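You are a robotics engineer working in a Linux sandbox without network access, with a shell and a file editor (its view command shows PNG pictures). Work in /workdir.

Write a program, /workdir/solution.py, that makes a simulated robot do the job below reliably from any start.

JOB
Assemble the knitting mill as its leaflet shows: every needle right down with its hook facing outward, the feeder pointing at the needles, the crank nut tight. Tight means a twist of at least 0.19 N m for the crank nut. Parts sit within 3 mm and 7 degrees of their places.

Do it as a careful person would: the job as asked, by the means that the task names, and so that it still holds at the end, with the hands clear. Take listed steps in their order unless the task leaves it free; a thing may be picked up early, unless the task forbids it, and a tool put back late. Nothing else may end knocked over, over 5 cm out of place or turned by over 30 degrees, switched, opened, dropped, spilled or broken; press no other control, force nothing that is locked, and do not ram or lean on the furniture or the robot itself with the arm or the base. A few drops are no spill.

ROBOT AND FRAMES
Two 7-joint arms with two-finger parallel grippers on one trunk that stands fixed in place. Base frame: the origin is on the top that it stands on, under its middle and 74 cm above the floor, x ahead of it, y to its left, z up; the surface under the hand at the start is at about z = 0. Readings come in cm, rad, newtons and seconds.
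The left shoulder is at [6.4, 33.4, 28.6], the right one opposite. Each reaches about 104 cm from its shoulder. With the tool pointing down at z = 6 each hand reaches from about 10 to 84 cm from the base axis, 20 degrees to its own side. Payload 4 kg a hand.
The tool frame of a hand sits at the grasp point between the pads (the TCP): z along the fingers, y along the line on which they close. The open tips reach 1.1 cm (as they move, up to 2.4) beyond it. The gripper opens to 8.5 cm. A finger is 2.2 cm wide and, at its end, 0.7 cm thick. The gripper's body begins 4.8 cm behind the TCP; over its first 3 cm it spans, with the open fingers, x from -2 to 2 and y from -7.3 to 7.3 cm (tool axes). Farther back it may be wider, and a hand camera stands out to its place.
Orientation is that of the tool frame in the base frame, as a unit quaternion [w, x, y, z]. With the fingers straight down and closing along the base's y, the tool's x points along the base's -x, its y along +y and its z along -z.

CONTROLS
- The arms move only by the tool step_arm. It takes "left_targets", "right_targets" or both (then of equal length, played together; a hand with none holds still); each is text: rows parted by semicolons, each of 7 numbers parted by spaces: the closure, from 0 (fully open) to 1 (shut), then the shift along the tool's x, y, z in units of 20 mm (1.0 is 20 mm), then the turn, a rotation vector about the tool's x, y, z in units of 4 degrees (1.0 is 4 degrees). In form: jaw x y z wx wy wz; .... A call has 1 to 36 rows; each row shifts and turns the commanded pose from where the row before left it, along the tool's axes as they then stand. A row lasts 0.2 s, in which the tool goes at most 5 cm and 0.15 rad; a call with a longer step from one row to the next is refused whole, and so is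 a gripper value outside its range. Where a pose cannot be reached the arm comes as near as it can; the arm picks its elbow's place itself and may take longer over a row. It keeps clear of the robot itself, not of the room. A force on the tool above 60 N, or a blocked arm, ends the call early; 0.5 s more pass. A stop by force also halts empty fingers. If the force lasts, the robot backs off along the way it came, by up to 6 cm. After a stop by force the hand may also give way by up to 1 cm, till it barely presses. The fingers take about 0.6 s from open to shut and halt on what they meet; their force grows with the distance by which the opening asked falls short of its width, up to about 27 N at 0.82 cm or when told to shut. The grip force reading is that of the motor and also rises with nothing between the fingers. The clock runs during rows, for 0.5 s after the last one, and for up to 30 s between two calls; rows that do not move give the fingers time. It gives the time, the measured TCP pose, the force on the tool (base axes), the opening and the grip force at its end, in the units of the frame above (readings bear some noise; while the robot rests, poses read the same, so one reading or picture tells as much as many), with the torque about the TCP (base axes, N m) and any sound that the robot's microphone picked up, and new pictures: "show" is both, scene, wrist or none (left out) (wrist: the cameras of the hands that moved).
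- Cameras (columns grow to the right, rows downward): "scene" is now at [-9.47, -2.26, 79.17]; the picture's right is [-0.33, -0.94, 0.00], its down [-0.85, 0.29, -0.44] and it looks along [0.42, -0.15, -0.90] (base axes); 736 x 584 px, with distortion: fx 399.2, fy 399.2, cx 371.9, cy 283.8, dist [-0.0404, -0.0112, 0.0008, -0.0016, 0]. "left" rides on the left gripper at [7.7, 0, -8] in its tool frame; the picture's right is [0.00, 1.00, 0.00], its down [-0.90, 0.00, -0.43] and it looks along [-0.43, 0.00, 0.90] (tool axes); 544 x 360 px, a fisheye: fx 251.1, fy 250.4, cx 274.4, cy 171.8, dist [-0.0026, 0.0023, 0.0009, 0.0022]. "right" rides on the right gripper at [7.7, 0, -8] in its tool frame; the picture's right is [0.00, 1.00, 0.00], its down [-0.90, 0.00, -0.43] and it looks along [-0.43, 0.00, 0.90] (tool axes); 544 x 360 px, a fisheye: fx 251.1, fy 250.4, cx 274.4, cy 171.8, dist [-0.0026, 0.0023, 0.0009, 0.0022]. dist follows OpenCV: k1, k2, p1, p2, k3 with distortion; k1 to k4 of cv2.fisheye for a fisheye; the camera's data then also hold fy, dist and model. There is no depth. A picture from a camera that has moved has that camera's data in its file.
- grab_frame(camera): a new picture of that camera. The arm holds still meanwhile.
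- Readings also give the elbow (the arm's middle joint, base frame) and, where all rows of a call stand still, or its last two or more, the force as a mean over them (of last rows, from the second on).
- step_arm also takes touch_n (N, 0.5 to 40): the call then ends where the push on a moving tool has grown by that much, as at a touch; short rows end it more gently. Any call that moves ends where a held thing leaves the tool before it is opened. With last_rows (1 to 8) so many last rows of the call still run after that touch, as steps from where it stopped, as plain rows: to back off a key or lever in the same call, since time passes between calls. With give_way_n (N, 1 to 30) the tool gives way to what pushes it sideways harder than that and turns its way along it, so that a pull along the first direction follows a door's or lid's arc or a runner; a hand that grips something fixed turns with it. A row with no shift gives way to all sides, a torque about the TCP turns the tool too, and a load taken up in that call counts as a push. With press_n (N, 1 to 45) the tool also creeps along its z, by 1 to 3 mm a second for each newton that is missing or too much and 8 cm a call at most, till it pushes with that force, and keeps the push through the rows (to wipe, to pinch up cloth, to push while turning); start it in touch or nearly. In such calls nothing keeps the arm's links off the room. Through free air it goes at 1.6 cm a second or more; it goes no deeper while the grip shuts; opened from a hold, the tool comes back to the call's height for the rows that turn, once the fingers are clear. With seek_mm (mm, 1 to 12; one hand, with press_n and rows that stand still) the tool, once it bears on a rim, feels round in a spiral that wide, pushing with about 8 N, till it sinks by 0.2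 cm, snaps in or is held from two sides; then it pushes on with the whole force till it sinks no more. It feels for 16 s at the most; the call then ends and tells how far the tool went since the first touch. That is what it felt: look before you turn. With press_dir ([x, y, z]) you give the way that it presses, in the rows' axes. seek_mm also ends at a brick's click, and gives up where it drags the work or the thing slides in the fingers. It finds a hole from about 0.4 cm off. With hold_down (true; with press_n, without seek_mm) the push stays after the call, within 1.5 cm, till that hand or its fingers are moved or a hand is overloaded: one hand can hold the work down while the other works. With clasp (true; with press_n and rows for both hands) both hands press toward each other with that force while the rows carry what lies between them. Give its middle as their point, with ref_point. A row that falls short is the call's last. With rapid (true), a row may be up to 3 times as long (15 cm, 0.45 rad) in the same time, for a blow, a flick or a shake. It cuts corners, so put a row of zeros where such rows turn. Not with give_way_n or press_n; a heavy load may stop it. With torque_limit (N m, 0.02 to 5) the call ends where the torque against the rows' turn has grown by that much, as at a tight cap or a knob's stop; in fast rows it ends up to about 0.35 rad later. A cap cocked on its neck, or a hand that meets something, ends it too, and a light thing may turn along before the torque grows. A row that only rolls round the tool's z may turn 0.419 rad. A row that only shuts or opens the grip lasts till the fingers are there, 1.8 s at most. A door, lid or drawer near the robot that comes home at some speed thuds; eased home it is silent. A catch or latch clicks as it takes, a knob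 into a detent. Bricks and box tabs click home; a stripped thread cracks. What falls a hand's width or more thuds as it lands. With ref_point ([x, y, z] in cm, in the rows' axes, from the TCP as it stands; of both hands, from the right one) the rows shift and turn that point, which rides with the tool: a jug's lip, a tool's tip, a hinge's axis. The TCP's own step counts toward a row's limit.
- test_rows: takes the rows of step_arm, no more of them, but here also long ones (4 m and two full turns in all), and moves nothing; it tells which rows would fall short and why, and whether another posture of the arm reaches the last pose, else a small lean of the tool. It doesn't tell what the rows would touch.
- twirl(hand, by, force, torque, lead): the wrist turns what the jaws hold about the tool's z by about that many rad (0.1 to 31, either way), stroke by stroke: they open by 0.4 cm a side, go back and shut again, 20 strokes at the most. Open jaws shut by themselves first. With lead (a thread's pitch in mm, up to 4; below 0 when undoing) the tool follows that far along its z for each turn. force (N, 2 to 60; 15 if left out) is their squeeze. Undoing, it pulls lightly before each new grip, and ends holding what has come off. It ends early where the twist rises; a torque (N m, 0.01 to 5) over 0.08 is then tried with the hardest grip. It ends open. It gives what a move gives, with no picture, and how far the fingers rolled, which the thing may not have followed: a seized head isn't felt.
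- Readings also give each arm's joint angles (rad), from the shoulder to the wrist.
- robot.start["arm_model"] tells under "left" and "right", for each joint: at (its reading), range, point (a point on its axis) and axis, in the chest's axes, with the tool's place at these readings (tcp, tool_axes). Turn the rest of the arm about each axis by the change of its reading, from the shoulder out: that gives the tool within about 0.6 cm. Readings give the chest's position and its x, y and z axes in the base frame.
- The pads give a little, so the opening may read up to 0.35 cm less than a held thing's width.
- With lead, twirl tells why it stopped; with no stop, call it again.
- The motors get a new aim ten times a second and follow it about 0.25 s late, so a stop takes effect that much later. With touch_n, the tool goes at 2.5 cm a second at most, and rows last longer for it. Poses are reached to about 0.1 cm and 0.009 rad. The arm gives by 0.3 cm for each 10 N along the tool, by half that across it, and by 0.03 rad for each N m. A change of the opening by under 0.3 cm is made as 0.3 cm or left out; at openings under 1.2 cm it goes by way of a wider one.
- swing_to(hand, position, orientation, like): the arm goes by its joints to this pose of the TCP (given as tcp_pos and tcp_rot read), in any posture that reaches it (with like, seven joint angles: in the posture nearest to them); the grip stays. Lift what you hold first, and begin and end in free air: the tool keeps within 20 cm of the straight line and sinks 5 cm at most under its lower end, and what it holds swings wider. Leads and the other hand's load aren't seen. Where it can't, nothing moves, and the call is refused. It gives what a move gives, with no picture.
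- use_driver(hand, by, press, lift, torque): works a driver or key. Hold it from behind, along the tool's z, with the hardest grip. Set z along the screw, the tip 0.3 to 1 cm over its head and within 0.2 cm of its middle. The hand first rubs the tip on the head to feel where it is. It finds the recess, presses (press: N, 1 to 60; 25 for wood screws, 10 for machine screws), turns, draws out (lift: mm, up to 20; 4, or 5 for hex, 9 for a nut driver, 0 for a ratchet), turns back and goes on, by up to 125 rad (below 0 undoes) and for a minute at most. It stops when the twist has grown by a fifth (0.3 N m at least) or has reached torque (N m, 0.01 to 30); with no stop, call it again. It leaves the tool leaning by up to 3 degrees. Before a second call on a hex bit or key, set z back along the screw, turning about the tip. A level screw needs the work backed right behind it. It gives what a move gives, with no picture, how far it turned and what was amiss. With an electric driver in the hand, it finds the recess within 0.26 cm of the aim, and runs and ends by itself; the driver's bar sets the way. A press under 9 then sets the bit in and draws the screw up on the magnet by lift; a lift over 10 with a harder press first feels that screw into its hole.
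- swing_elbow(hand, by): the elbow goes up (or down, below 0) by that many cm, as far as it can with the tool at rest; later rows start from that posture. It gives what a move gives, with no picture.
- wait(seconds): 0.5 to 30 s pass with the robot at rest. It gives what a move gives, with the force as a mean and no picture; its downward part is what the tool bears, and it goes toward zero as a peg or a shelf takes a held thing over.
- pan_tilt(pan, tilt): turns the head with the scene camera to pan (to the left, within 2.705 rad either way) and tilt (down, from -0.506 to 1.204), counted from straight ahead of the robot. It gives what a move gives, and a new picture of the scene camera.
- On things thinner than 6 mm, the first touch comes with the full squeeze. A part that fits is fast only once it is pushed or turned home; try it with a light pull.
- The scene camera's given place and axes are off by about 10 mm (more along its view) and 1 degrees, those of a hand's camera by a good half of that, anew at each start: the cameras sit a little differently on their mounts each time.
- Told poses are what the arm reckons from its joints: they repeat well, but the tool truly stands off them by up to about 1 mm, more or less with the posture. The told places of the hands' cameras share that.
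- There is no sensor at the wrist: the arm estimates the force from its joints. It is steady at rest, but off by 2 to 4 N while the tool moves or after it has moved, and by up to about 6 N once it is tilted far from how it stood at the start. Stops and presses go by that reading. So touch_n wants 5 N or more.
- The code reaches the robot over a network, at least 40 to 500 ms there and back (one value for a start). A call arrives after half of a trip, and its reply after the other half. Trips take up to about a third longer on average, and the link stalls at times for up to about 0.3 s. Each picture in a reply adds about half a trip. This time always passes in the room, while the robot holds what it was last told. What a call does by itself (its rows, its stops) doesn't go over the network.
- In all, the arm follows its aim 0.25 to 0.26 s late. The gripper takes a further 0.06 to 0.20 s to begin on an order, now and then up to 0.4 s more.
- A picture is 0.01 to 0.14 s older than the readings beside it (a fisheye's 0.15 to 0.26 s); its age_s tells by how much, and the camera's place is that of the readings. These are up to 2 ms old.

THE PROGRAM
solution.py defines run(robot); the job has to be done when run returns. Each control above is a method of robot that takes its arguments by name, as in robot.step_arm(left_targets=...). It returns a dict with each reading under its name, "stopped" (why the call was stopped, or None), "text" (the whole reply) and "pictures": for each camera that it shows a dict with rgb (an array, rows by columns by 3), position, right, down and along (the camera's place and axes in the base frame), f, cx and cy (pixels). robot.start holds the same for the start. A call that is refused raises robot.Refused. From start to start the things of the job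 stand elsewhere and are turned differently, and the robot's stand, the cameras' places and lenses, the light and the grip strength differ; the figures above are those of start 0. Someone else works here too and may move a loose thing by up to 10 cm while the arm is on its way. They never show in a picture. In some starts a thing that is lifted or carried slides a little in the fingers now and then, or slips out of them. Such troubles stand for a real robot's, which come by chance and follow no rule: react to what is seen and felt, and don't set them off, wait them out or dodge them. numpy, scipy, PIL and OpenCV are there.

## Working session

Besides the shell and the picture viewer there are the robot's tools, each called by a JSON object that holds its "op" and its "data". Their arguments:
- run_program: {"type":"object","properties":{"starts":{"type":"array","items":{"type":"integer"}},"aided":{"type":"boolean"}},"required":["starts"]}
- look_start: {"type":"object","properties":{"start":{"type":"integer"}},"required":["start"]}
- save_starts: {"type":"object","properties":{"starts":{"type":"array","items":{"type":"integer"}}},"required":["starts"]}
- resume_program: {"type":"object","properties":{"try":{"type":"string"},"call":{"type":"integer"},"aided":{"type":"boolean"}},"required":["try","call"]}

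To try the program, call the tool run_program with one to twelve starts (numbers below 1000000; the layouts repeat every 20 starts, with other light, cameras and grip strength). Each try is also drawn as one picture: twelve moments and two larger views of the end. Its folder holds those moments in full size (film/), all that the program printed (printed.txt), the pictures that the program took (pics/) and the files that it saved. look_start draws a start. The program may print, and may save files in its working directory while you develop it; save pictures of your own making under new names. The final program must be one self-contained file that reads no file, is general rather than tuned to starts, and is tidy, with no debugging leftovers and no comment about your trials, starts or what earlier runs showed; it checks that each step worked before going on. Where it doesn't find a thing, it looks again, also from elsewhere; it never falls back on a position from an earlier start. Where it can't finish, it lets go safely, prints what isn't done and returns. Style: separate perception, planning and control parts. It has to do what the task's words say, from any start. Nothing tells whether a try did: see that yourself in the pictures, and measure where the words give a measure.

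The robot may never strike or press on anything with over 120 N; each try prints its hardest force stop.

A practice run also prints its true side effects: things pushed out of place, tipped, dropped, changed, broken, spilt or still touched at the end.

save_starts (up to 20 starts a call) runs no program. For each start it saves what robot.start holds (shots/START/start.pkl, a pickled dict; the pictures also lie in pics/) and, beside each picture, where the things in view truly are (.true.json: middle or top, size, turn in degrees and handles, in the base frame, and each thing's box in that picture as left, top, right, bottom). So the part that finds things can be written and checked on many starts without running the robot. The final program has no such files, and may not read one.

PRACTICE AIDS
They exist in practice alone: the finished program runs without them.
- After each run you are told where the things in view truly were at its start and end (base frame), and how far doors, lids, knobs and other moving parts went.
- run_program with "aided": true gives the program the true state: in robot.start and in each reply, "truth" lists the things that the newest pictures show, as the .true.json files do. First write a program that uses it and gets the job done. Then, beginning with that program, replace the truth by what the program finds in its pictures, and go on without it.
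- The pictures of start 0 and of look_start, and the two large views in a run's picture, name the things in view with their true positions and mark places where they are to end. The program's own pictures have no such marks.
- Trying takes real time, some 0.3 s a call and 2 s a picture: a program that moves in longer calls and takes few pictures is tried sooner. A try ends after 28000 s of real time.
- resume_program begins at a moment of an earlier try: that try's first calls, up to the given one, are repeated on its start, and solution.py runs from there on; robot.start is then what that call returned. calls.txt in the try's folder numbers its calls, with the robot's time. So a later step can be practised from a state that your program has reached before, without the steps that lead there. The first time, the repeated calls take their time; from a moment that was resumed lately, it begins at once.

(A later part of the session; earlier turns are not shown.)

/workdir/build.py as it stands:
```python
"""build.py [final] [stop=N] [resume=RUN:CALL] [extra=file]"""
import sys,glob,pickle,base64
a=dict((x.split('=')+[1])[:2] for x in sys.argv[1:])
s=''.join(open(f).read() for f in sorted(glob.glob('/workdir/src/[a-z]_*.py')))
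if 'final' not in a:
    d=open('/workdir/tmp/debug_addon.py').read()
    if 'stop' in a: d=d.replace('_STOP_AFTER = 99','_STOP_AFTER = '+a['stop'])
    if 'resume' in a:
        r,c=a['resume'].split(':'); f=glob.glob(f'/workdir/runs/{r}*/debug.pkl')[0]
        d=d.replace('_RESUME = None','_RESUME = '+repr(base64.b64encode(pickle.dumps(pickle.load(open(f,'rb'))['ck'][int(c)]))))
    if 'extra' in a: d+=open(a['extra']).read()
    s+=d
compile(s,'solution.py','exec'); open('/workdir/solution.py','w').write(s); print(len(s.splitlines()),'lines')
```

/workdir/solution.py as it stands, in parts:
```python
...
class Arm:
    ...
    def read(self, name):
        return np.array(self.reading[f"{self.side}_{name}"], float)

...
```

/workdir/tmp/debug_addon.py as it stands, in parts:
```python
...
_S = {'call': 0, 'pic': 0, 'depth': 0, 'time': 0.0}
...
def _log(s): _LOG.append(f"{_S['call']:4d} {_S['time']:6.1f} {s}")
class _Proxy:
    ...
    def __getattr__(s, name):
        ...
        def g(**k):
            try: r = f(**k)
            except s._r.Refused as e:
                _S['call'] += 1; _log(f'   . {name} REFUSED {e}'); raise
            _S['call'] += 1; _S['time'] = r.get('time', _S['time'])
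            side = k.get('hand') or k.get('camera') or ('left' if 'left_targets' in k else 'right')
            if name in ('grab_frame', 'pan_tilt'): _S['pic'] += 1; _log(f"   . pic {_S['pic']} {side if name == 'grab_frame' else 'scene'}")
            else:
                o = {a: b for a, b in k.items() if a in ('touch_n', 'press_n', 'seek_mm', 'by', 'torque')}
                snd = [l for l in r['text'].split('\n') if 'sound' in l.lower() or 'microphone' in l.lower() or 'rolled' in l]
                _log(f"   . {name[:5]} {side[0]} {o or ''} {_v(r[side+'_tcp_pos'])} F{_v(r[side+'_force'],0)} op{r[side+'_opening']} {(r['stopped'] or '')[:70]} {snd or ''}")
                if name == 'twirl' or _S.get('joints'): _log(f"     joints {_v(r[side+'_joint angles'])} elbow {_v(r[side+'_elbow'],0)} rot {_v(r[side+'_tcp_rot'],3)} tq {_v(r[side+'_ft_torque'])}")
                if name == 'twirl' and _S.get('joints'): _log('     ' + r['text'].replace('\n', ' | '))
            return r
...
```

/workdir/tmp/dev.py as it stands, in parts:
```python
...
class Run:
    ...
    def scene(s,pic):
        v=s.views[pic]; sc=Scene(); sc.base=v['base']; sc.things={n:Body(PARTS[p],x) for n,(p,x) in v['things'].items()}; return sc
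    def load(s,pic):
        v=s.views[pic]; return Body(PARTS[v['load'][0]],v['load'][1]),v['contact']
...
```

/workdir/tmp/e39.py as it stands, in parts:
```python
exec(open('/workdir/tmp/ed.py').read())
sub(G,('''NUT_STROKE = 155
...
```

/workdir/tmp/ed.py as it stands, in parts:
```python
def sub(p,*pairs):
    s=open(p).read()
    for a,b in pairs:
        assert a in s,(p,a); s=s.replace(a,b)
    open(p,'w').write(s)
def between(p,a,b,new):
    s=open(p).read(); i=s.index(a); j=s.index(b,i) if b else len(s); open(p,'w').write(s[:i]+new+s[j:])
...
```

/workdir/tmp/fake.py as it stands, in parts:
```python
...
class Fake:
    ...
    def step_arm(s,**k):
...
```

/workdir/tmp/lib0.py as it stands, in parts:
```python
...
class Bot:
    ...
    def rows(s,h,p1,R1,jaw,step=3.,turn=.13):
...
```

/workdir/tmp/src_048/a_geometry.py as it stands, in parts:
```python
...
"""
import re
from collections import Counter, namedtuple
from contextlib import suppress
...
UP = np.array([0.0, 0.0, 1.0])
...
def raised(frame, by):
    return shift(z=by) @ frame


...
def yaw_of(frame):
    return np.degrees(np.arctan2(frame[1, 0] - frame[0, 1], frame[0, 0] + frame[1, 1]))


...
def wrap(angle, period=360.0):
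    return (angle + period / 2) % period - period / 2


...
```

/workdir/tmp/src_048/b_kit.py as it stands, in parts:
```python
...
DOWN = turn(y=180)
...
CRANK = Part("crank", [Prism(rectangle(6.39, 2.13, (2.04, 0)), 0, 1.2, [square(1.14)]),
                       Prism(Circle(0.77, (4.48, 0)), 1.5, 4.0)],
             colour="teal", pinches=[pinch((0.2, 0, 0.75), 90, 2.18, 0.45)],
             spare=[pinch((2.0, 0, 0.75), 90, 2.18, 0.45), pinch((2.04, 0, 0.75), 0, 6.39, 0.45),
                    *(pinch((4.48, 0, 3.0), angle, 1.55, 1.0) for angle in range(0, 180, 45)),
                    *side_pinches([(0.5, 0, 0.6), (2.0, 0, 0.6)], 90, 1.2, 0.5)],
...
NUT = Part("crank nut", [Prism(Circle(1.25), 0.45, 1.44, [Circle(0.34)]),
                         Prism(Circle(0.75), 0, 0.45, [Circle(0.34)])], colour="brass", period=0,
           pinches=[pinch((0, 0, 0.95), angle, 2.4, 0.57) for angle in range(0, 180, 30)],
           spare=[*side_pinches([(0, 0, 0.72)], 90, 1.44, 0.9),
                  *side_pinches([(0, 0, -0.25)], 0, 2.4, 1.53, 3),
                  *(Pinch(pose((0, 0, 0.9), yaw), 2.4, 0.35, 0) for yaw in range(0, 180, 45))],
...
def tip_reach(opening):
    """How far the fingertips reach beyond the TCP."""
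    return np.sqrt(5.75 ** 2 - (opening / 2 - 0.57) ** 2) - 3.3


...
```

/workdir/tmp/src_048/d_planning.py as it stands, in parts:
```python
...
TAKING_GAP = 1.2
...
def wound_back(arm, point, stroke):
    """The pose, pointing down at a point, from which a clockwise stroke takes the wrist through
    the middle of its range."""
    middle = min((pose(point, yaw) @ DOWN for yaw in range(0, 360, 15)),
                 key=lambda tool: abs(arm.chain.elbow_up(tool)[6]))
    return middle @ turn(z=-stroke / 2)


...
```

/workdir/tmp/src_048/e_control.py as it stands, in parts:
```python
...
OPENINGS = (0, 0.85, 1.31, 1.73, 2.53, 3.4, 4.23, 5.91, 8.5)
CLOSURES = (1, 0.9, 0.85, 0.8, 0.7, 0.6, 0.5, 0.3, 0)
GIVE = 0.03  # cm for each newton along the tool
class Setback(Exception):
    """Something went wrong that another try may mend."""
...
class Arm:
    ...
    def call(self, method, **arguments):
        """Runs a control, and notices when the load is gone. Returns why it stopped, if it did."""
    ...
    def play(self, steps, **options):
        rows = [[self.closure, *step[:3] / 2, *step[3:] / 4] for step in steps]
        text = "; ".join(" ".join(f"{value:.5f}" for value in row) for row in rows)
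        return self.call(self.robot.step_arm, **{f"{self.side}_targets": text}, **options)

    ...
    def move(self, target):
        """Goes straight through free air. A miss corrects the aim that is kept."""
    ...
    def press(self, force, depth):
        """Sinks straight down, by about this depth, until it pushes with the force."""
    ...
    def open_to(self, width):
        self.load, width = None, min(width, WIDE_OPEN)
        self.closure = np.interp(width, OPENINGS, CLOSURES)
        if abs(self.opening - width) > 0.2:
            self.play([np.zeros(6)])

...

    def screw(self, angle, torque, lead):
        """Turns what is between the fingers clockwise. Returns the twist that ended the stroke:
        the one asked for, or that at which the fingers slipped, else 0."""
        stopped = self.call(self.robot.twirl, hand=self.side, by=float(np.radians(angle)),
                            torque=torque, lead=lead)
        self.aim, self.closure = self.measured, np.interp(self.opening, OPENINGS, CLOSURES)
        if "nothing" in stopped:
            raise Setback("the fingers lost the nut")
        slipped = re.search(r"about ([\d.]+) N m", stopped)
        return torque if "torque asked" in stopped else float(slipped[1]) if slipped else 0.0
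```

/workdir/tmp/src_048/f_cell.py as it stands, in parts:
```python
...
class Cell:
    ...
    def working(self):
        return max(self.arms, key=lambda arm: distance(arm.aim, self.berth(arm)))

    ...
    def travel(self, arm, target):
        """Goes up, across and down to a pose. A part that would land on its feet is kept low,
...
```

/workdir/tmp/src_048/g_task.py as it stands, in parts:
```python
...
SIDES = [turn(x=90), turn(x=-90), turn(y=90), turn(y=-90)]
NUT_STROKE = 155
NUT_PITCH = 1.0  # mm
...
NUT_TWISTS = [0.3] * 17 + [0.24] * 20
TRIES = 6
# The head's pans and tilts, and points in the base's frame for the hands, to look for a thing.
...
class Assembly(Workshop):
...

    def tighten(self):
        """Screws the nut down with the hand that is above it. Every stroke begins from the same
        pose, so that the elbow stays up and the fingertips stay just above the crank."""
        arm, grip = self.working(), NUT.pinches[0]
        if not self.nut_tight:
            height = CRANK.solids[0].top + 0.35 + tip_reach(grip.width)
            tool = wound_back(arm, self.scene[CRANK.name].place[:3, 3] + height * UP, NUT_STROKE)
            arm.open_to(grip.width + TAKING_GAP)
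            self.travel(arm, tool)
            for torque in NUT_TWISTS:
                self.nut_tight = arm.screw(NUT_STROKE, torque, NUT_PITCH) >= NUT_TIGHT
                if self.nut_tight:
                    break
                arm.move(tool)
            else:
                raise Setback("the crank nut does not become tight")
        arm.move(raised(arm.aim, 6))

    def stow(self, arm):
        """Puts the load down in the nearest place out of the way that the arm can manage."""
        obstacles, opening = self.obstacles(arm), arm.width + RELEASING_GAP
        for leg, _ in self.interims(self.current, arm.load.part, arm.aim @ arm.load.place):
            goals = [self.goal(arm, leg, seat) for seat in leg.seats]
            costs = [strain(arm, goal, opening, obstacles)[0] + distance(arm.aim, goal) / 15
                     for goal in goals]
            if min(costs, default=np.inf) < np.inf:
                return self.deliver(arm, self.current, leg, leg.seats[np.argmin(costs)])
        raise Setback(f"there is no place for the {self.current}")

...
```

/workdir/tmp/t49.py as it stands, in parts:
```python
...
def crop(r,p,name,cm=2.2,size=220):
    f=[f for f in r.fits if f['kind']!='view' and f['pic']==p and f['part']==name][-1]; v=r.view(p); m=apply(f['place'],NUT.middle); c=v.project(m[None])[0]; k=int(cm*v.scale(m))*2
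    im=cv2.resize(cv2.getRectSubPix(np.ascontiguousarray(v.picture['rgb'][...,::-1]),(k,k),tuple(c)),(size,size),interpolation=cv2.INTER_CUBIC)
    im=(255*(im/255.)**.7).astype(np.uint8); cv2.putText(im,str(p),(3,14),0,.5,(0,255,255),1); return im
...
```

```bash
cd /workdir; cat > tmp/t67.py <<'E'
"""t67.py OUT RUN...: the crank and nut in the last hand picture of each run that shows them best"""
import sys,glob,json,numpy as np,cv2
from PIL import Image,ImageDraw
disc={}
tiles=[]
for spec in sys.argv[2:]:
    run,x,y=spec.split(':'); p=np.array([float(x)-1.5,float(y)-12.8,7.0])
    best=None
    fs=sorted(f for f in glob.glob(f'/workdir/runs/{run}/pics/*.json') if 'true' not in f and 'scene' not in f)
    for f in fs[-28:]:
        j=json.load(open(f)); d=p-np.array(j['position']); c=np.array([d@j['right'],d@j['down'],d@j['along']])
        th=np.arctan2(np.hypot(*c[:2]),c[2]); u=j['cx']+j['f']*th*c[0]/np.hypot(*c[:2]); v=j['cy']+j['f']*th*c[1]/np.hypot(*c[:2])
        if 70<u<470 and 55<v<190:
            s=np.linalg.norm(d)*(1.5-0.5*np.hypot(*d[:2])/np.linalg.norm(d))
            if best is None or s<best[0]: best=(s,f,u,v)
    _,f,u,v=best
    im=Image.open(f[:-5]+'.png').convert('RGB').crop((int(u-70),int(v-55),int(u+70),int(v+55))).resize((252,198),Image.LANCZOS)
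    ImageDraw.Draw(im).text((3,3),run+' '+f.split('/')[-1][:3],fill='yellow'); tiles.append(im)
out=Image.new('RGB',(252*min(5,len(tiles)),198*((len(tiles)+4)//5)))
for i,t in enumerate(tiles): out.paste(t,(252*(i%5),198*(i//5)))
out.save(sys.argv[1])
E
python tmp/t67.py tmp/v056.png 048_start300:32:-11.4 048_start301:27:3.6 048_start305:32:18.6 048_start309:32:-11.4 048_start312:32:-1.4; for r in runs/048*; do echo -n "$r twirls: "; awk '{t=$2; if ($4=="twirl") printf " %.0f", t-p; p=t} END {print ""}' $r/calls.txt; done
```

```text
runs/048_start300 twirls:  9 9 9 8 9 9 9 9 9 9 9 9 9 17
runs/048_start301 twirls:  9 9 9 9 9 9 9 9 9 9 9 9 9 9 10 11 10 23
runs/048_start305 twirls:  9 9 9 9 9 9 9 9 9 9 9 9 9 9 12
runs/048_start309 twirls:  9 9 9 9 9 9 9 9 9 9 9 9 9 19
runs/048_start312 twirls:  9 9 9 9 9 9 9 9 9 9 9 9 9 9 10 10 10 13Traceback (most recent call last):
  File "/workdir/tmp/t67.py", line 16, in <module>
    _,f,u,v=best
    ^^^^^^^
TypeError: cannot unpack non-iterable NoneType object
```

View /workdir/tmp/v056.png

```text
The path /workdir/tmp/v056.png does not exist. Please provide a valid path.
```

```bash
cd /workdir && grep -n twirl runs/048_start301/calls.txt | tail -6 | cut -d: -f2 | tr '\n' ';'; grep twirl runs/048_start312/calls.txt | tail -6 | tr '\n' ';'; sed -i 's/for f in fs\[-28:\]:/for f in fs[-45:]:/; s/if 70<u<470 and 55<v<190:/if 70<u<470 and 30<v<200:/' tmp/t67.py; python tmp/t67.py tmp/v056.png 048_start300:32:-11.4 048_start301:27:3.6 048_start305:32:18.6 048_start309:32:-11.4 048_start312:32:-1.4; ls runs/048_start300/pics | tail -4; ls runs/048_start300/pics | wc -l; cat runs/048_start300/pics/$(ls runs/048_start300/pics | grep json | tail -1) | cut -c1-500
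```

```text
131 440.2 s twirl;133 455.6 s twirl;135 471.3 s twirl;137 488.3 s twirl;139 504.0 s twirl;141 533.2 s twirl;133 439.7 s twirl;135 454.7 s twirl;137 471.0 s twirl;139 486.9 s twirl;141 503.2 s twirl;143 522.3 s twirl;444_right.json
444_right.png
445_right.json
445_right.png
180
{"position": [32.02, 5.37, 29.67], "right": [1.0, -0.0063, 0.0059], "down": [-0.0082, -0.9121, 0.4099], "along": [0.0027, -0.4099, -0.9121], "f": 251.1, "cx": 274.4, "cy": 171.8, "fy": 250.4, "dist": [-0.0026, 0.0023, 0.0009, 0.0022], "model": "fisheye", "age_s": 0.226}
```

View /workdir/tmp/v056.png

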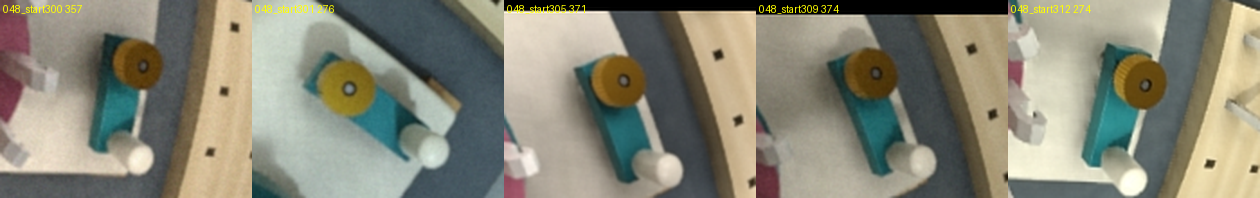

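```bash
cd /workdir && cat > tmp/x_twist3.py <<'E'
import numpy as np
def run(robot):
    log=open('log.txt','w'); P=lambda *a,**k: print(*a,file=log,flush=True,**k)
    last=[robot.start]
    S='right' if robot.start['right_tcp_pos'][2]<robot.start['left_tcp_pos'][2] else 'left'
    def go(rows,**k):
        for i in range(0,len(rows),36):
            last[0]=r=robot.step_arm(**{S+'_targets':'; '.join(' '.join(f'{x:.4f}' for x in row) for row in rows[i:i+36])},**k)
        if 'heard' in r['text']: P('HEARD',[l for l in r['text'].split('\n') if 'heard' in l])
        return r
    z=[0]*6; op=0.56
    def yaw():
        w,x,y,_=last[0][S+'_tcp_rot']; return -2*np.arctan2(y,x)
    def back():
        go([[op,*z]]*2)
        for _ in range(3):
            d=(last[0][S+'_joint angles'][6]-1.0)/0.8
            if abs(d)<0.03: break
            n=int(abs(d)/0.15)+1; go([[op,0,0,0,0,0,np.degrees(d)/4/n]]*n+[[op,*z]])
    def trial(limit,rows=30):
        go([[1,*z]]); r0=go([[1,*z]]*2); y=yaw()
        r=go([[1,0,0,0,0,0,0.3]]*rows,torque_limit=limit)
        P('limit',limit,f"grip {r0[S+'_gripper_force']} base {r0[S+'_ft_torque'][2]:.2f} rolled {(yaw()-y+np.pi)%(2*np.pi)-np.pi:.3f}",(r['stopped'] or '')[:12]); go([[op,*z]])
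    def tw(**k):
        back(); t=last[0]['time']; last[0]=r=robot.twirl(hand=S,by=2.7,lead=1,**k)
        P('twirl',k,f"{r['time']-t:.0f}s",r['stopped'],[l for l in r['text'].split('\n') if 'rolled' in l or 'strokes:' in l or 'heard' in l])
    P(S,robot.start[S+'_tcp_pos'])
    for limit in (0.19,0.19,0.22,0.25): trial(limit)
    for k in range(4): tw(force=60,torque=0.3)
    for k in range(3): tw(force=60,torque=0.24)
    back()
    for limit in (0.19,0.22,0.25): trial(limit)
E
cp tmp/x_twist3.py solution.py
```

```text
(no output)
```

{"op": "resume_program", "data": {"try": "048_start301", "call": 141}}

```text
start 301: the program ran to its end; ended at 721 s after 56 calls; force stops 0; side effects: none; picture: runs/049_start301/film.png
truly, at the start (base frame, cm): cam ring middle [38.1, 34.7, 2.4], turned 57.0 degrees; needle cylinder middle [19.0, 32.3, 3.9], turned -17.0 degrees; mill needle middle [16.5, -19.9, 5.0], turned -90.0 degrees; mill needle middle [16.5, -24.9, 5.0], turned -90.0 degrees; mill needle middle [16.5, -29.9, 5.0], turned -90.0 degrees; mill needle middle [21.0, -19.9, 5.0], turned -90.0 degrees; mill needle middle [21.0, -24.9, 5.0], turned -90.0 degrees; mill needle middle [21.0, -29.9, 5.0], turned -90.0 degrees; mill needle middle [25.5, -19.9, 5.0], turned -90.0 degrees; mill needle middle [25.5, -24.9, 5.0], turned -90.0 degrees; mill needle middle [25.5, -29.9, 5.0], turned -90.0 degrees; mill needle middle [30.0, -19.9, 5.0], turned -90.0 degrees; mill needle middle [30.0, -24.9, 5.0], turned -90.0 degrees; mill needle middle [30.0, -29.9, 5.0], turned -90.0 degrees; feeder mast middle [41.0, 6.6, 6.0], turned -90.0 degrees; yarn feeder middle [41.0, -1.4, 1.7], turned -90.0 degrees
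truly, at the end (base frame, cm): cam ring middle [27.0, 3.6, 5.6], turned -30.0 degrees; needle cylinder middle [27.0, 3.6, 7.7], turned -90.0 degrees; mill needle middle [16.5, -19.9, 5.0], turned -90.0 degrees; mill needle middle [16.5, -24.9, 5.0], turned -90.0 degrees; mill needle middle [16.5, -29.9, 5.0], turned -90.0 degrees; mill needle middle [21.0, -19.9, 5.0], turned -90.0 degrees; mill needle middle [21.0, -24.9, 5.0], turned -90.0 degrees; mill needle middle [21.0, -29.9, 5.0], turned -90.0 degrees; mill needle middle [25.5, -19.9, 5.0], turned -90.0 degrees; mill needle middle [25.5, -24.9, 5.0], turned -90.0 degrees; mill needle middle [25.5, -29.9, 5.0], turned -90.0 degrees; mill needle middle [30.0, -19.9, 5.0], turned -90.0 degrees; mill needle middle [30.0, -24.9, 5.0], turned -90.0 degrees; mill needle middle [30.0, -29.9, 5.0], turned -90.0 degrees; feeder mast middle [41.0, 6.6, 6.0], turned -90.0 degrees; yarn feeder middle [41.0, -1.4, 1.7], turned -90.0 degrees
```

```bash
cd /workdir && python build.py final; cat runs/049*/log.txt
```

```text
2146 lines
right [26.99, -9.18, 9.05]
limit 0.19 grip 21.8 base -0.13 rolled 0.626 
limit 0.19 grip 21.6 base -0.07 rolled 0.010 stopped in r
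limit 0.22 grip 21.6 base -0.21 rolled 0.367 stopped in r
limit 0.25 grip 22.2 base -0.08 rolled 0.028 stopped in r
twirl {'force': 60, 'torque': 0.3} 19s None ['fingers rolled: 2.705', 'strokes: 3']
twirl {'force': 60, 'torque': 0.3} 13s the twist at the wrist rose to the torque asked for ['fingers rolled: 0.035', 'strokes: 2']
twirl {'force': 60, 'torque': 0.3} 11s None ['fingers rolled: 2.705', 'strokes: 2']
twirl {'force': 60, 'torque': 0.3} 11s None ['fingers rolled: 2.705', 'strokes: 2']
twirl {'force': 60, 'torque': 0.24} 13s the twist at the wrist rose to the torque asked for ['fingers rolled: 0.035', 'strokes: 2']
twirl {'force': 60, 'torque': 0.24} 13s the twist at the wrist rose to the torque asked for ['fingers rolled: 0.035', 'strokes: 2']
twirl {'force': 60, 'torque': 0.24} 12s None ['fingers rolled: 2.705', 'strokes: 2']
limit 0.19 grip 22.0 base -0.16 rolled 0.123 stopped in r
limit 0.22 grip 21.7 base -0.27 rolled 0.068 stopped in r
limit 0.25 grip 21.4 base -0.13 rolled 0.596 stopped in r
```

```bash
cd /workdir; python - <<'E'
s=open('tmp/x_twist3.py').read()
s=s[:s.index("    P(S,robot.start")]+'''    for jaw in (op,1,1,op,1):
        back(); go([[jaw,*z]]); go([[jaw,*z]]*2)
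        for k in range(32):
            r=go([[jaw,0,0,0,0,0,0.9]])
            P('D',int(jaw==1),f'{yaw():.4f}',r[S+'_ft_torque'][2],r[S+'_opening'],r[S+'_gripper_force'])
    go([[op,*z]])
'''
open('tmp/x_twist4.py','w').write(s)
E
cp tmp/x_twist4.py solution.py
```

```text
(no output)
```

{"op": "resume_program", "data": {"try": "048_start301", "call": 141}}

```text
start 301: the program ran to its end; ended at 728 s after 186 calls; force stops 0; side effects: none; picture: runs/050_start301/film.png
truly, at the start (base frame, cm): cam ring middle [38.1, 34.7, 2.4], turned 57.0 degrees; needle cylinder middle [19.0, 32.3, 3.9], turned -17.0 degrees; mill needle middle [16.5, -19.9, 5.0], turned -90.0 degrees; mill needle middle [16.5, -24.9, 5.0], turned -90.0 degrees; mill needle middle [16.5, -29.9, 5.0], turned -90.0 degrees; mill needle middle [21.0, -19.9, 5.0], turned -90.0 degrees; mill needle middle [21.0, -24.9, 5.0], turned -90.0 degrees; mill needle middle [21.0, -29.9, 5.0], turned -90.0 degrees; mill needle middle [25.5, -19.9, 5.0], turned -90.0 degrees; mill needle middle [25.5, -24.9, 5.0], turned -90.0 degrees; mill needle middle [25.5, -29.9, 5.0], turned -90.0 degrees; mill needle middle [30.0, -19.9, 5.0], turned -90.0 degrees; mill needle middle [30.0, -24.9, 5.0], turned -90.0 degrees; mill needle middle [30.0, -29.9, 5.0], turned -90.0 degrees; feeder mast middle [41.0, 6.6, 6.0], turned -90.0 degrees; yarn feeder middle [41.0, -1.4, 1.7], turned -90.0 degrees
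truly, at the end (base frame, cm): cam ring middle [27.0, 3.6, 5.6], turned -30.0 degrees; needle cylinder middle [27.0, 3.6, 7.7], turned -90.0 degrees; mill needle middle [16.5, -19.9, 5.0], turned -90.0 degrees; mill needle middle [16.5, -24.9, 5.0], turned -90.0 degrees; mill needle middle [16.5, -29.9, 5.0], turned -90.0 degrees; mill needle middle [21.0, -19.9, 5.0], turned -90.0 degrees; mill needle middle [21.0, -24.9, 5.0], turned -90.0 degrees; mill needle middle [21.0, -29.9, 5.0], turned -90.0 degrees; mill needle middle [25.5, -19.9, 5.0], turned -90.0 degrees; mill needle middle [25.5, -24.9, 5.0], turned -90.0 degrees; mill needle middle [25.5, -29.9, 5.0], turned -90.0 degrees; mill needle middle [30.0, -19.9, 5.0], turned -90.0 degrees; mill needle middle [30.0, -24.9, 5.0], turned -90.0 degrees; mill needle middle [30.0, -29.9, 5.0], turned -90.0 degrees; feeder mast middle [41.0, 6.6, 6.0], turned -90.0 degrees; yarn feeder middle [41.0, -1.4, 1.7], turned -90.0 degrees
```

```bash
cd /workdir && python build.py final; cat > tmp/t68.py <<'E'
import sys,glob,numpy as np
D=np.array([l.split()[1:] for l in open(glob.glob(f'/workdir/runs/{sys.argv[1]}*/log.txt')[0]) if l[0]=='D'],float)
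D[:,1]=(D[:,1]-D[0,1]+1)%(2*np.pi)-1
o=D[D[:,0]==0]; s=D[(D[:,0]==1)&(D[:,1]>0.12)]
print('open mean %.3f sd %.3f'%(o[:,2].mean(),o[:,2].std()),'shut mean %.3f sd %.3f'%(s[:,2].mean(),s[:,2].std()),'grip %.1f'%s[:,4].mean())
b=np.polyval(np.polyfit(o[:,1],o[:,2],1),s[:,1]); t=s[:,2]-b
for n in (8,10,12,16,18,20,24): print(n,'%.3f'%(2*abs(np.mean((t-t.mean())*np.exp(1j*n*s[:,1])))),'%.3f'%(2*abs(np.mean((s[:,3]-s[:,3].mean())*np.exp(1j*n*s[:,1])))),end=' | ')
n=12; ph=(s[:,1]*n/2/np.pi)%1; print()
for k in range(8):
    m=(ph*8).astype(int)==k; print(k,m.sum(),'twist %.3f +- %.3f'%(t[m].mean(),t[m].std()/np.sqrt(m.sum())),'op %.2f'%s[m,3].mean())
E
python tmp/t68.py 050
```

```text
2146 lines
open mean -0.103 sd 0.059 shut mean 0.027 sd 0.079 grip 21.8
8 0.004 0.003 | 10 0.034 0.019 | 12 0.055 0.028 | 16 0.026 0.001 | 18 0.027 0.002 | 20 0.004 0.004 | 24 0.033 0.011 | 
0 10 twist 0.119 +- 0.016 op 2.42
1 9 twist 0.189 +- 0.027 op 2.43
2 13 twist 0.179 +- 0.015 op 2.47
3 13 twist 0.147 +- 0.019 op 2.48
4 11 twist 0.129 +- 0.015 op 2.48
5 12 twist 0.138 +- 0.023 op 2.48
6 10 twist 0.061 +- 0.028 op 2.47
7 9 twist 0.060 +- 0.013 op 2.46
```

```bash
cd /workdir; python - <<'E'
s=open('tmp/x_twist3.py').read()
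s=s[:s.index("    P(S,robot.start")]+'''    def st(r): return f"z {r[S+'_tcp_pos']} F {r[S+'_force']} tq {r[S+'_ft_torque'][2]} op {r[S+'_opening']} {(r['stopped'] or '')[:60]}"
    back(); go([[op,0,0,-1,0,0,0],[op,*z]]); op=0.82
    P('up',st(go([[op,*z]]*2)))
    def lift(): 
        d=last[0][S+'_tcp_pos'][2]; r=go([[op,0,0,-0.5,0,0,0]]*2+[[op,*z]]); P('lifted',st(r))
    for force in (30,45):
        P('press',st(go([[op,*z]]*12,press_n=force)))
        v=[]
        for k in range(12):
            r=go([[op,0,0,0,0,0,1.5]],press_n=force); v.append(r[S+'_ft_torque'][2])
        P('twists',v,'mean %.3f'%np.mean(v),st(r))
        lift(); back()
    for limit in (0.25,0.3,0.35,0.4):
        P('press',st(go([[op,*z]]*12,press_n=45))); y=yaw()
        try:
            r=go([[op,0,0,0,0,0,0.6]]*20,press_n=45,torque_limit=limit)
            P('limit',limit,f"rolled {(yaw()-y+np.pi)%(2*np.pi)-np.pi:.3f}",st(r))
        except robot.Refused as e: P('refused',e)
        lift(); back()
    robot.grab_frame(camera=S)
'''
open('tmp/x_twist5.py','w').write(s)
E
cp tmp/x_twist5.py solution.py
```

```text
(no output)
```

{"op": "resume_program", "data": {"try": "048_start301", "call": 141}}

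```text
start 301: the program ran to its end; ended at 614 s after 57 calls; force stops 0; side effects: none; picture: runs/051_start301/film.png
truly, at the start (base frame, cm): cam ring middle [38.1, 34.7, 2.4], turned 57.0 degrees; needle cylinder middle [19.0, 32.3, 3.9], turned -17.0 degrees; mill needle middle [16.5, -19.9, 5.0], turned -90.0 degrees; mill needle middle [16.5, -24.9, 5.0], turned -90.0 degrees; mill needle middle [16.5, -29.9, 5.0], turned -90.0 degrees; mill needle middle [21.0, -19.9, 5.0], turned -90.0 degrees; mill needle middle [21.0, -24.9, 5.0], turned -90.0 degrees; mill needle middle [21.0, -29.9, 5.0], turned -90.0 degrees; mill needle middle [25.5, -19.9, 5.0], turned -90.0 degrees; mill needle middle [25.5, -24.9, 5.0], turned -90.0 degrees; mill needle middle [25.5, -29.9, 5.0], turned -90.0 degrees; mill needle middle [30.0, -19.9, 5.0], turned -90.0 degrees; mill needle middle [30.0, -24.9, 5.0], turned -90.0 degrees; mill needle middle [30.0, -29.9, 5.0], turned -90.0 degrees; feeder mast middle [41.0, 6.6, 6.0], turned -90.0 degrees; yarn feeder middle [41.0, -1.4, 1.7], turned -90.0 degrees
truly, at the end (base frame, cm): cam ring middle [27.0, 3.7, 5.6], turned -30.0 degrees; needle cylinder middle [27.0, 3.7, 7.7], turned -90.0 degrees; mill needle middle [16.5, -19.8, 5.0], turned -90.0 degrees; mill needle middle [16.5, -24.8, 5.0], turned -90.0 degrees; mill needle middle [16.5, -29.8, 5.0], turned -90.0 degrees; mill needle middle [21.0, -19.8, 5.0], turned -90.0 degrees; mill needle middle [21.0, -24.8, 5.0], turned -90.0 degrees; mill needle middle [21.0, -29.8, 5.0], turned -90.0 degrees; mill needle middle [25.5, -19.8, 5.0], turned -90.0 degrees; mill needle middle [25.5, -24.8, 5.0], turned -90.0 degrees; mill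 needle middle [25.5, -29.8, 5.0], turned -90.0 degrees; mill needle middle [30.0, -19.8, 5.0], turned -90.0 degrees; mill needle middle [30.0, -24.8, 5.0], turned -90.0 degrees; mill needle middle [30.0, -29.8, 5.0], turned -90.0 degrees; feeder mast middle [41.0, 6.7, 6.0], turned -90.0 degrees; yarn feeder middle [41.0, -1.4, 1.7], turned -90.0 degrees
```

```bash
cd /workdir && python build.py final; cat runs/051*/log.txt
```

```text
2146 lines
up z [26.92, -9.18, 11.04] F [-0.2, -2.2, -1.7] tq -0.15 op 1.55 
press z [27.01, -9.09, 10.21] F [-1.9, -5.5, 30.1] tq -0.1 op 1.68 
twists [0.19, 0.1, 0.14, 0.05, 0.02, -0.03, -0.13, -0.22, -0.15, -0.06, -0.06, -0.01] mean -0.013 z [27.46, -9.12, 10.24] F [1.4, -3.9, 0.1] tq -0.01 op 1.55 stopped in row 1 (right hand): the held thing left the tool;
lifted z [27.33, -9.15, 12.22] F [0.8, -3.0, -2.7] tq -0.13 op 1.55 
press z [27.57, -9.03, 10.23] F [-2.2, -8.4, 44.6] tq -0.16 op 1.76 
twists [0.11, 0.26, 0.25, 0.3, 0.22, 0.32, 0.31, 0.33, 0.3, 0.22, -0.07, -0.06] mean 0.208 z [26.78, -9.68, 10.22] F [-2.9, -4.3, 14.5] tq -0.06 op 1.55 
lifted z [26.81, -9.59, 11.62] F [0.3, -1.0, -3.7] tq -0.25 op 1.55 
press z [26.99, -9.42, 10.2] F [-3.7, -6.0, 47.8] tq -0.12 op 1.36 
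limit 0.25 rolled 0.002 z [27.01, -9.4, 10.22] F [-0.8, -1.8, 0.3] tq -0.05 op 1.16 stopped in row 2 (right hand): the torque grew by the amount
lifted z [26.98, -9.37, 12.23] F [1.0, -1.3, -1.6] tq -0.2 op 1.55 
press z [26.99, -9.44, 10.21] F [-6.0, -9.9, 43.9] tq -0.22 op 1.27 
limit 0.3 rolled 0.013 z [26.96, -9.44, 10.22] F [-1.2, -1.6, -0.5] tq -0.13 op 1.55 stopped in row 3 (right hand): the torque grew by the amount
lifted z [26.9, -9.41, 12.19] F [-1.5, -2.5, -1.2] tq -0.14 op 1.55 
press z [27.04, -9.39, 10.17] F [-1.8, -9.4, 42.0] tq -0.08 op 2.09 
limit 0.35 rolled 0.055 z [27.14, -9.36, 10.23] F [-0.4, -2.6, 1.8] tq 0.09 op 1.53 stopped in row 3 (right hand): the torque grew by the amount
lifted z [27.09, -9.4, 12.16] F [-0.9, -2.0, -2.5] tq -0.08 op 1.53 
press z [27.24, -9.26, 10.21] F [-0.6, -7.8, 43.5] tq -0.03 op 1.64 
limit 0.4 rolled 0.115 z [27.29, -9.37, 10.22] F [0.5, -3.2, 0.8] tq -0.06 op 1.53 stopped in row 4 (right hand): the torque grew by the amount
lifted z [27.31, -9.36, 12.24] F [-0.1, -3.9, -2.3] tq -0.11 op 1.53 
```

```bash
cd /workdir && cat > tmp/e40.py <<'E'
exec(open('/workdir/tmp/ed.py').read())
between(G,'NUT_STROKE = 155','TRIES = 6','''NUT_STROKE, NUT_STROKES = 155, 15  # a little more than the nut's six turns of thread
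NUT_PITCH = 1.0  # mm
NUT_SNUG, NUT_TIGHT = 0.25, 0.29  # N m
''')
between(G,'    def tighten(self):','    def stow(self, arm):','''    def tighten(self):
        """Runs the nut down with the hand that is above it. Every stroke begins from the same
        pose, so that the elbow stays up. Weak fingers slip round the nut before it is tight, so
        the last twist is given with the fingertips pressed on its top."""
        arm, grip = self.working(), NUT.pinches[0]
        height = CRANK.solids[0].top + 0.35 + tip_reach(grip.width)
        tool = wound_back(arm, self.scene[CRANK.name].place[:3, 3] + height * UP, NUT_STROKE)
        arm.open_to(grip.width + TAKING_GAP)
        self.travel(arm, tool)
        for _ in range(NUT_STROKES):
            snug = arm.screw(NUT_STROKE, NUT_SNUG, NUT_PITCH)
            arm.move(tool)
            if snug:
                break
        arm.move(raised(tool, 2))
        arm.open_to(0.55 * grip.width)
        self.nut_tight = arm.wring(35, NUT_TIGHT, force=45)
        arm.move(raised(arm.aim, 6))
        if not self.nut_tight:
            raise Setback("the crank nut does not become tight")

''')
between(E,'    def screw(self, angle',None,'''    def screw(self, angle, torque, lead):
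        """Turns what is between the fingers clockwise. Returns whether it resisted."""
        stopped = self.call(self.robot.twirl, hand=self.side, by=float(np.radians(angle)),
                            torque=torque, lead=lead)
        self.aim, self.closure = self.measured, np.interp(self.opening, OPENINGS, CLOSURES)
        if "nothing" in stopped:
            raise Setback("the fingers lost the nut")
        return bool(stopped)

    def wring(self, angle, torque, force):
        """Presses the fingertips on what is just under them and turns it slowly clockwise.
        Returns whether it resisted with the torque."""
        self.press(force, 2)
        steps = [np.array([0, 0, 0, 0, 0, angle / 30])] * 30
        stopped = self.play(steps, press_n=force, torque_limit=torque)
        self.aim = raised(self.measured, -GIVE * self.read("force")[2])
        return "torque grew" in stopped


''')
sub(A,('import re\n',''))
E
tail -c 300 src/e_control.py | cat -A | tail -4; python tmp/e40.py && awk 'length>100{print FILENAME": "FNR}' src/*.py; grep -n "\bre\.\|NUT_TWISTS\|NUT_TORQUE" src/*.py
cat > tmp/x_check.py <<'E'

_S['joints'] = False
_tighten = Assembly.tighten
def _tg(s):
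    _tighten(s)
    arm = s.working(); top = arm.aim.copy()
    for limit in (0.19, 0.25, 0.3, 0.35):
        arm.move(raised(top, -5.1)); y = yaw_of(arm.measured @ DOWN)
        ok = arm.wring(35, limit, force=45)
        _log(f'CHECK {limit} {ok} rolled {np.radians(wrap(y - yaw_of(arm.measured @ DOWN))):.3f}')
        arm.move(raised(arm.aim, 2))
    arm.move(top)
Assembly.tighten = _tg
E
sed -i "s/('touch_n', 'press_n', 'seek_mm', 'by', 'torque')/('touch_n', 'press_n', 'seek_mm', 'torque', 'torque_limit')/" tmp/debug_addon.py
python build.py stop=4 extra=tmp/x_check.py
```

```text
        slipped = re.search(r"about ([\d.]+) N m", stopped)$
        return torque if "torque asked" in stopped else float(slipped[1]) if slipped else 0.0$
$
$
2302 lines
```

{"op": "run_program", "data": {"starts": [301,305,2]}}

```text
start 301: the program ran to its end; ended at 519 s after 160 calls; force stops 0; side effects: none; picture: runs/052_start301/film.png
truly, at the start (base frame, cm): cam ring middle [38.1, 34.7, 2.4], turned 57.0 degrees; needle cylinder middle [19.0, 32.3, 3.9], turned -17.0 degrees; mill needle middle [16.5, -19.9, 5.0], turned -90.0 degrees; mill needle middle [16.5, -24.9, 5.0], turned -90.0 degrees; mill needle middle [16.5, -29.9, 5.0], turned -90.0 degrees; mill needle middle [21.0, -19.9, 5.0], turned -90.0 degrees; mill needle middle [21.0, -24.9, 5.0], turned -90.0 degrees; mill needle middle [21.0, -29.9, 5.0], turned -90.0 degrees; mill needle middle [25.5, -19.9, 5.0], turned -90.0 degrees; mill needle middle [25.5, -24.9, 5.0], turned -90.0 degrees; mill needle middle [25.5, -29.9, 5.0], turned -90.0 degrees; mill needle middle [30.0, -19.9, 5.0], turned -90.0 degrees; mill needle middle [30.0, -24.9, 5.0], turned -90.0 degrees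; mill needle middle [30.0, -29.9, 5.0], turned -90.0 degrees; feeder mast middle [41.0, 6.6, 6.0], turned -90.0 degrees; yarn feeder middle [41.0, -1.4, 1.7], turned -90.0 degrees
truly, at the end (base frame, cm): cam ring middle [26.9, 3.6, 5.6], turned -29.0 degrees; needle cylinder middle [27.0, 3.6, 7.7], turned -90.0 degrees; mill needle middle [16.5, -19.9, 5.0], turned -90.0 degrees; mill needle middle [16.5, -24.9, 5.0], turned -90.0 degrees; mill needle middle [16.5, -29.9, 5.0], turned -90.0 degrees; mill needle middle [21.0, -19.9, 5.0], turned -90.0 degrees; mill needle middle [21.0, -24.9, 5.0], turned -90.0 degrees; mill needle middle [21.0, -29.9, 5.0], turned -90.0 degrees; mill needle middle [25.5, -19.9, 5.0], turned -90.0 degrees; mill needle middle [25.5, -24.9, 5.0], turned -90.0 degrees; mill needle middle [25.5, -29.9, 5.0], turned -90.0 degrees; mill needle middle [30.0, -19.9, 5.0], turned -90.0 degrees; mill needle middle [30.0, -24.9, 5.0], turned -90.0 degrees; mill needle middle [30.0, -29.9, 5.0], turned -90.0 degrees; feeder mast middle [41.0, 6.6, 6.0], turned -90.0 degrees; yarn feeder middle [41.0, -1.4, 1.7], turned -90.0 degrees
 160  519.2 END wall 929s cpu 45s fitted 4 setbacks 0

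start 305: the program ran to its end; ended at 507 s after 156 calls; force stops 0; side effects: none; picture: runs/052_start305/film.png
truly, at the start (base frame, cm): cam ring middle [41.5, 40.1, 2.4], turned -90.0 degrees; needle cylinder middle [18.3, 45.0, 3.9], turned 29.0 degrees; mill needle middle [21.5, -4.9, 5.0], turned -90.0 degrees; mill needle middle [21.5, -9.9, 5.0], turned -90.0 degrees; mill needle middle [21.5, -14.9, 5.0], turned -90.0 degrees; mill needle middle [26.0, -4.9, 5.0], turned -90.0 degrees; mill needle middle [26.0, -9.9, 5.0], turned -90.0 degrees; mill needle middle [26.0, -14.9, 5.0], turned -90.0 degrees; mill needle middle [30.5, -4.9, 5.0], turned -90.0 degrees; mill needle middle [30.5, -9.9, 5.0], turned -90.0 degrees; mill needle middle [30.5, -14.9, 5.0], turned -90.0 degrees; mill needle middle [35.0, -4.9, 5.0], turned -90.0 degrees; mill needle middle [35.0, -9.9, 5.0], turned -90.0 degrees; mill needle middle [35.0, -14.9, 5.0], turned -90.0 degrees; feeder mast middle [46.0, 21.6, 6.0], turned -90.0 degrees; yarn feeder middle [46.0, 13.6, 1.7], turned -90.0 degrees
truly, at the end (base frame, cm): cam ring middle [32.1, 18.6, 5.6], turned -84.0 degrees; needle cylinder middle [32.1, 18.6, 7.7], turned 0.0 degrees; mill needle middle [21.5, -4.9, 5.0], turned -90.0 degrees; mill needle middle [21.5, -9.9, 5.0], turned -90.0 degrees; mill needle middle [21.5, -14.9, 5.0], turned -90.0 degrees; mill needle middle [26.0, -4.9, 5.0], turned -90.0 degrees; mill needle middle [26.0, -9.9, 5.0], turned -90.0 degrees; mill needle middle [26.0, -14.9, 5.0], turned -90.0 degrees; mill needle middle [30.5, -4.9, 5.0], turned -90.0 degrees; mill needle middle [30.5, -9.9, 5.0], turned -90.0 degrees; mill needle middle [30.5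, -14.9, 5.0], turned -90.0 degrees; mill needle middle [35.0, -4.9, 5.0], turned -90.0 degrees; mill needle middle [35.0, -9.9, 5.0], turned -90.0 degrees; mill needle middle [35.0, -14.9, 5.0], turned -90.0 degrees; feeder mast middle [46.0, 21.6, 6.0], turned -90.0 degrees; yarn feeder middle [46.0, 13.6, 1.7], turned -90.0 degrees
 156  507.1 END wall 851s cpu 49s fitted 4 setbacks 0

start 2: the program ran to its end; ended at 582 s after 187 calls; force stops 0; side effects: none; picture: runs/052_start2/film.png
truly, at the start (base frame, cm): cam ring middle [41.5, 25.1, 2.4], turned -90.0 degrees; needle cylinder middle [21.1, 29.2, 3.9], turned 61.0 degrees; mill needle middle [21.5, -19.9, 5.0], turned -90.0 degrees; mill needle middle [21.5, -24.9, 5.0], turned -90.0 degrees; mill needle middle [21.5, -29.9, 5.0], turned -90.0 degrees; mill needle middle [26.0, -19.9, 5.0], turned -90.0 degrees; mill needle middle [26.0, -24.9, 5.0], turned -90.0 degrees; mill needle middle [26.0, -29.9, 5.0], turned -90.0 degrees; mill needle middle [30.5, -19.9, 5.0], turned -90.0 degrees; mill needle middle [30.5, -24.9, 5.0], turned -90.0 degrees; mill needle middle [30.5, -29.9, 5.0], turned -90.0 degrees; mill needle middle [35.0, -19.9, 5.0], turned -90.0 degrees; mill needle middle [35.0, -24.9, 5.0], turned -90.0 degrees; mill needle middle [35.0, -29.9, 5.0], turned -90.0 degrees; feeder mast middle [46.0, 6.6, 6.0], turned -90.0 degrees; yarn feeder middle [46.0, -1.4, 1.7], turned -90.0 degrees
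truly, at the end (base frame, cm): cam ring middle [32.1, 3.6, 5.6], turned -154.0 degrees; needle cylinder middle [32.0, 3.7, 7.7], turned 90.0 degrees; mill needle middle [21.5, -19.9, 5.0], turned -90.0 degrees; mill needle middle [21.5, -24.9, 5.0], turned -90.0 degrees; mill needle middle [21.5, -29.9, 5.0], turned -90.0 degrees; mill needle middle [26.0, -19.9, 5.0], turned -90.0 degrees; mill needle middle [26.0, -24.9, 5.0], turned -90.0 degrees; mill needle middle [26.0, -29.9, 5.0], turned -90.0 degrees; mill needle middle [30.5, -19.9, 5.0], turned -90.0 degrees; mill needle middle [30.5, -24.9, 5.0], turned -90.0 degrees; mill needle middle [30.5, -29.9, 5.0], turned -90.0 degrees; mill needle middle [35.0, -19.9, 5.0], turned -90.0 degrees; mill needle middle [35.0, -24.9, 5.0], turned -90.0 degrees; mill needle middle [35.0, -29.9, 5.0], turned -90.0 degrees; feeder mast middle [46.0, 6.6, 6.0], turned -90.0 degrees; yarn feeder middle [46.0, -1.4, 1.7], turned -90.0 degrees
Trying again: the cam ring slipped out of the fingers.
 187  581.5 END wall 991s cpu 47s fitted 4 setbacks 1
```

```bash
cd /workdir && python build.py final; for r in runs/052*; do echo $r twirls $(grep -c " twirl " $r/log.txt); n=$(grep " twirl " $r/log.txt | tail -1 | awk '{print $1}'); W=150 ./lg ${r#runs/} $n $((n+6)) all | grep -v joints; grep -E "CHECK |SETBACK" $r/log.txt; done
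```

```text
2152 lines
runs/052_start2 twirls 15
164 . twirl r {'torque': .25} [31.95 -9.19 9.08] F[-0 2 0] op3.75 the twist at the wrist rose to the torque asked for ['fingers rolled: 2.478']
165 . step_ r  [31.96 -9.20 9.05] F[0 2 0] op3.75  
166 . step_ r  [31.97 -9.24 11.12] F[0 3 -1] op3.75  
167 . step_ r  [31.97 -9.23 11.11] F[0 3 -1] op1.29  
168 . step_ r {'press_n': 45} [32.01 -9.14 10.20] F[-4 -3 44] op1.45  
169 . step_ r {'press_n': 45, 'torque_limit': .29} [32.00 -9.09 10.21] F[-0 2 3] op1.29 stopped in row 3 (right hand): the torque grew by the amount a
170 . step_ r  [32.00 -9.12 16.19] F[-1 2 -1] op1.29  
  37  109.9 SETBACK the cam ring slipped out of the fingers
 173  559.5 CHECK 0.19 True rolled 0.000
 177  566.0 CHECK 0.25 True rolled 0.004
 181  572.6 CHECK 0.3 True rolled 0.019
 185  579.1 CHECK 0.35 True rolled 0.003
runs/052_start301 twirls 15
137 . twirl r {'torque': .25} [26.97 -9.25 9.14] F[0 -2 -3] op3.77 the twist at the wrist rose to the torque asked for ['fingers rolled: .192']
138 . step_ r  [27.00 -9.09 9.14] F[-1 -2 -3] op3.77  
139 . step_ r  [26.99 -9.16 11.15] F[-1 -1 -3] op3.77  
140 . step_ r  [27.00 -9.15 11.13] F[-1 -2 -3] op1.25  
141 . step_ r {'press_n': 45} [27.09 -9.03 10.23] F[-5 -9 47] op1.44  
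142 . step_ r {'press_n': 45, 'torque_limit': .29} [27.11 -9.01 10.25] F[-2 -3 0] op1.25 stopped in row 3 (right hand): the torque grew by the amount 
143 . step_ r  [27.12 -9.00 16.25] F[-1 -2 -2] op1.25  
 146  491.5 CHECK 0.19 True rolled 0.004
 150  498.2 CHECK 0.25 True rolled -0.001
 154  504.9 CHECK 0.3 True rolled 0.007
 158  516.5 CHECK 0.35 True rolled 0.301
runs/052_start305 twirls 15
133 . twirl l {'torque': .25} [32.00 5.82 9.06] F[1 0 0] op3.63 the twist at the wrist rose to the torque asked for ['fingers rolled: .017']
134 . step_ l  [31.94 5.79 9.07] F[2 -1 0] op3.63  
135 . step_ l  [31.95 5.80 11.10] F[0 -0 -2] op3.63  
136 . step_ l  [31.96 5.79 11.09] F[0 0 -2] op1.24  
137 . step_ l {'press_n': 45} [32.02 5.68 10.21] F[-7 7 46] op1.36  
138 . step_ l {'press_n': 45, 'torque_limit': .29} [32.06 5.64 10.23] F[-1 2 2] op1.24 stopped in row 3 (left hand): the torque grew by the amount ask
139 . step_ l  [32.05 5.64 16.19] F[1 0 0] op1.24  
 142  485.1 CHECK 0.19 True rolled 0.002
 146  491.7 CHECK 0.25 True rolled 0.025
 150  498.2 CHECK 0.3 True rolled 0.008
 154  504.8 CHECK 0.35 True rolled 0.023
```

```bash
cd /workdir; python - <<'E'
s=open('tmp/x_twist3.py').read()
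s=s[:s.index("    P(S,robot.start")]+'''    home=np.array(robot.start[S+'_tcp_pos'])
    def to(dz,jaw):
        for _ in range(2):
            w,x,y,zz=last[0][S+'_tcp_rot']
            from scipy.spatial.transform import Rotation as R
            M=R.from_quat([x,y,zz,w]).as_matrix(); d=M.T@(home+[0,0,dz]-np.array(last[0][S+'_tcp_pos']))/2
            if np.linalg.norm(d)>0.03: go([[jaw,*d/2,0,0,0]]*2+[[jaw,*z]])
    def wring(limit,force=45):
        go([[0.85,*z]]*13,press_n=force); y=yaw(); b=last[0][S+'_ft_torque'][2]
        r=go([[0.85,0,0,0,0,0,0.3]]*36,press_n=force,torque_limit=limit)
        P('wring',force,limit,f"base {b} rolled {(yaw()-y+np.pi)%(2*np.pi)-np.pi:.3f} tq {r[S+'_ft_torque'][2]}",(r['stopped'] or '')[:60])
        go([[0.85,0,0,-0.5,0,0,0]]*2+[[0.85,*z]]); to(2,0.85)
    def undo(a):
        go([[op,*z]]); back(); to(0,op); go([[1,*z]]); go([[1,*z]]*2)
        P('undo',[go([[1,0,0,0,0,0,-np.degrees(a)/4/8]])[S+'_ft_torque'][2] for k in range(8)])
        go([[op,*z]]); go([[op,*z]]); to(2,op); go([[0.85,*z]])
    undo(0.8)
    for limit in (0.29,0.29,0.29,0.29,0.35,0.35): wring(limit)
    undo(0.8)
    for limit in (0.29,0.29,0.29): wring(limit,30)
'''
open('tmp/x_twist6.py','w').write(s)
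E
cp tmp/x_twist6.py solution.py
```

```text
(no output)
```

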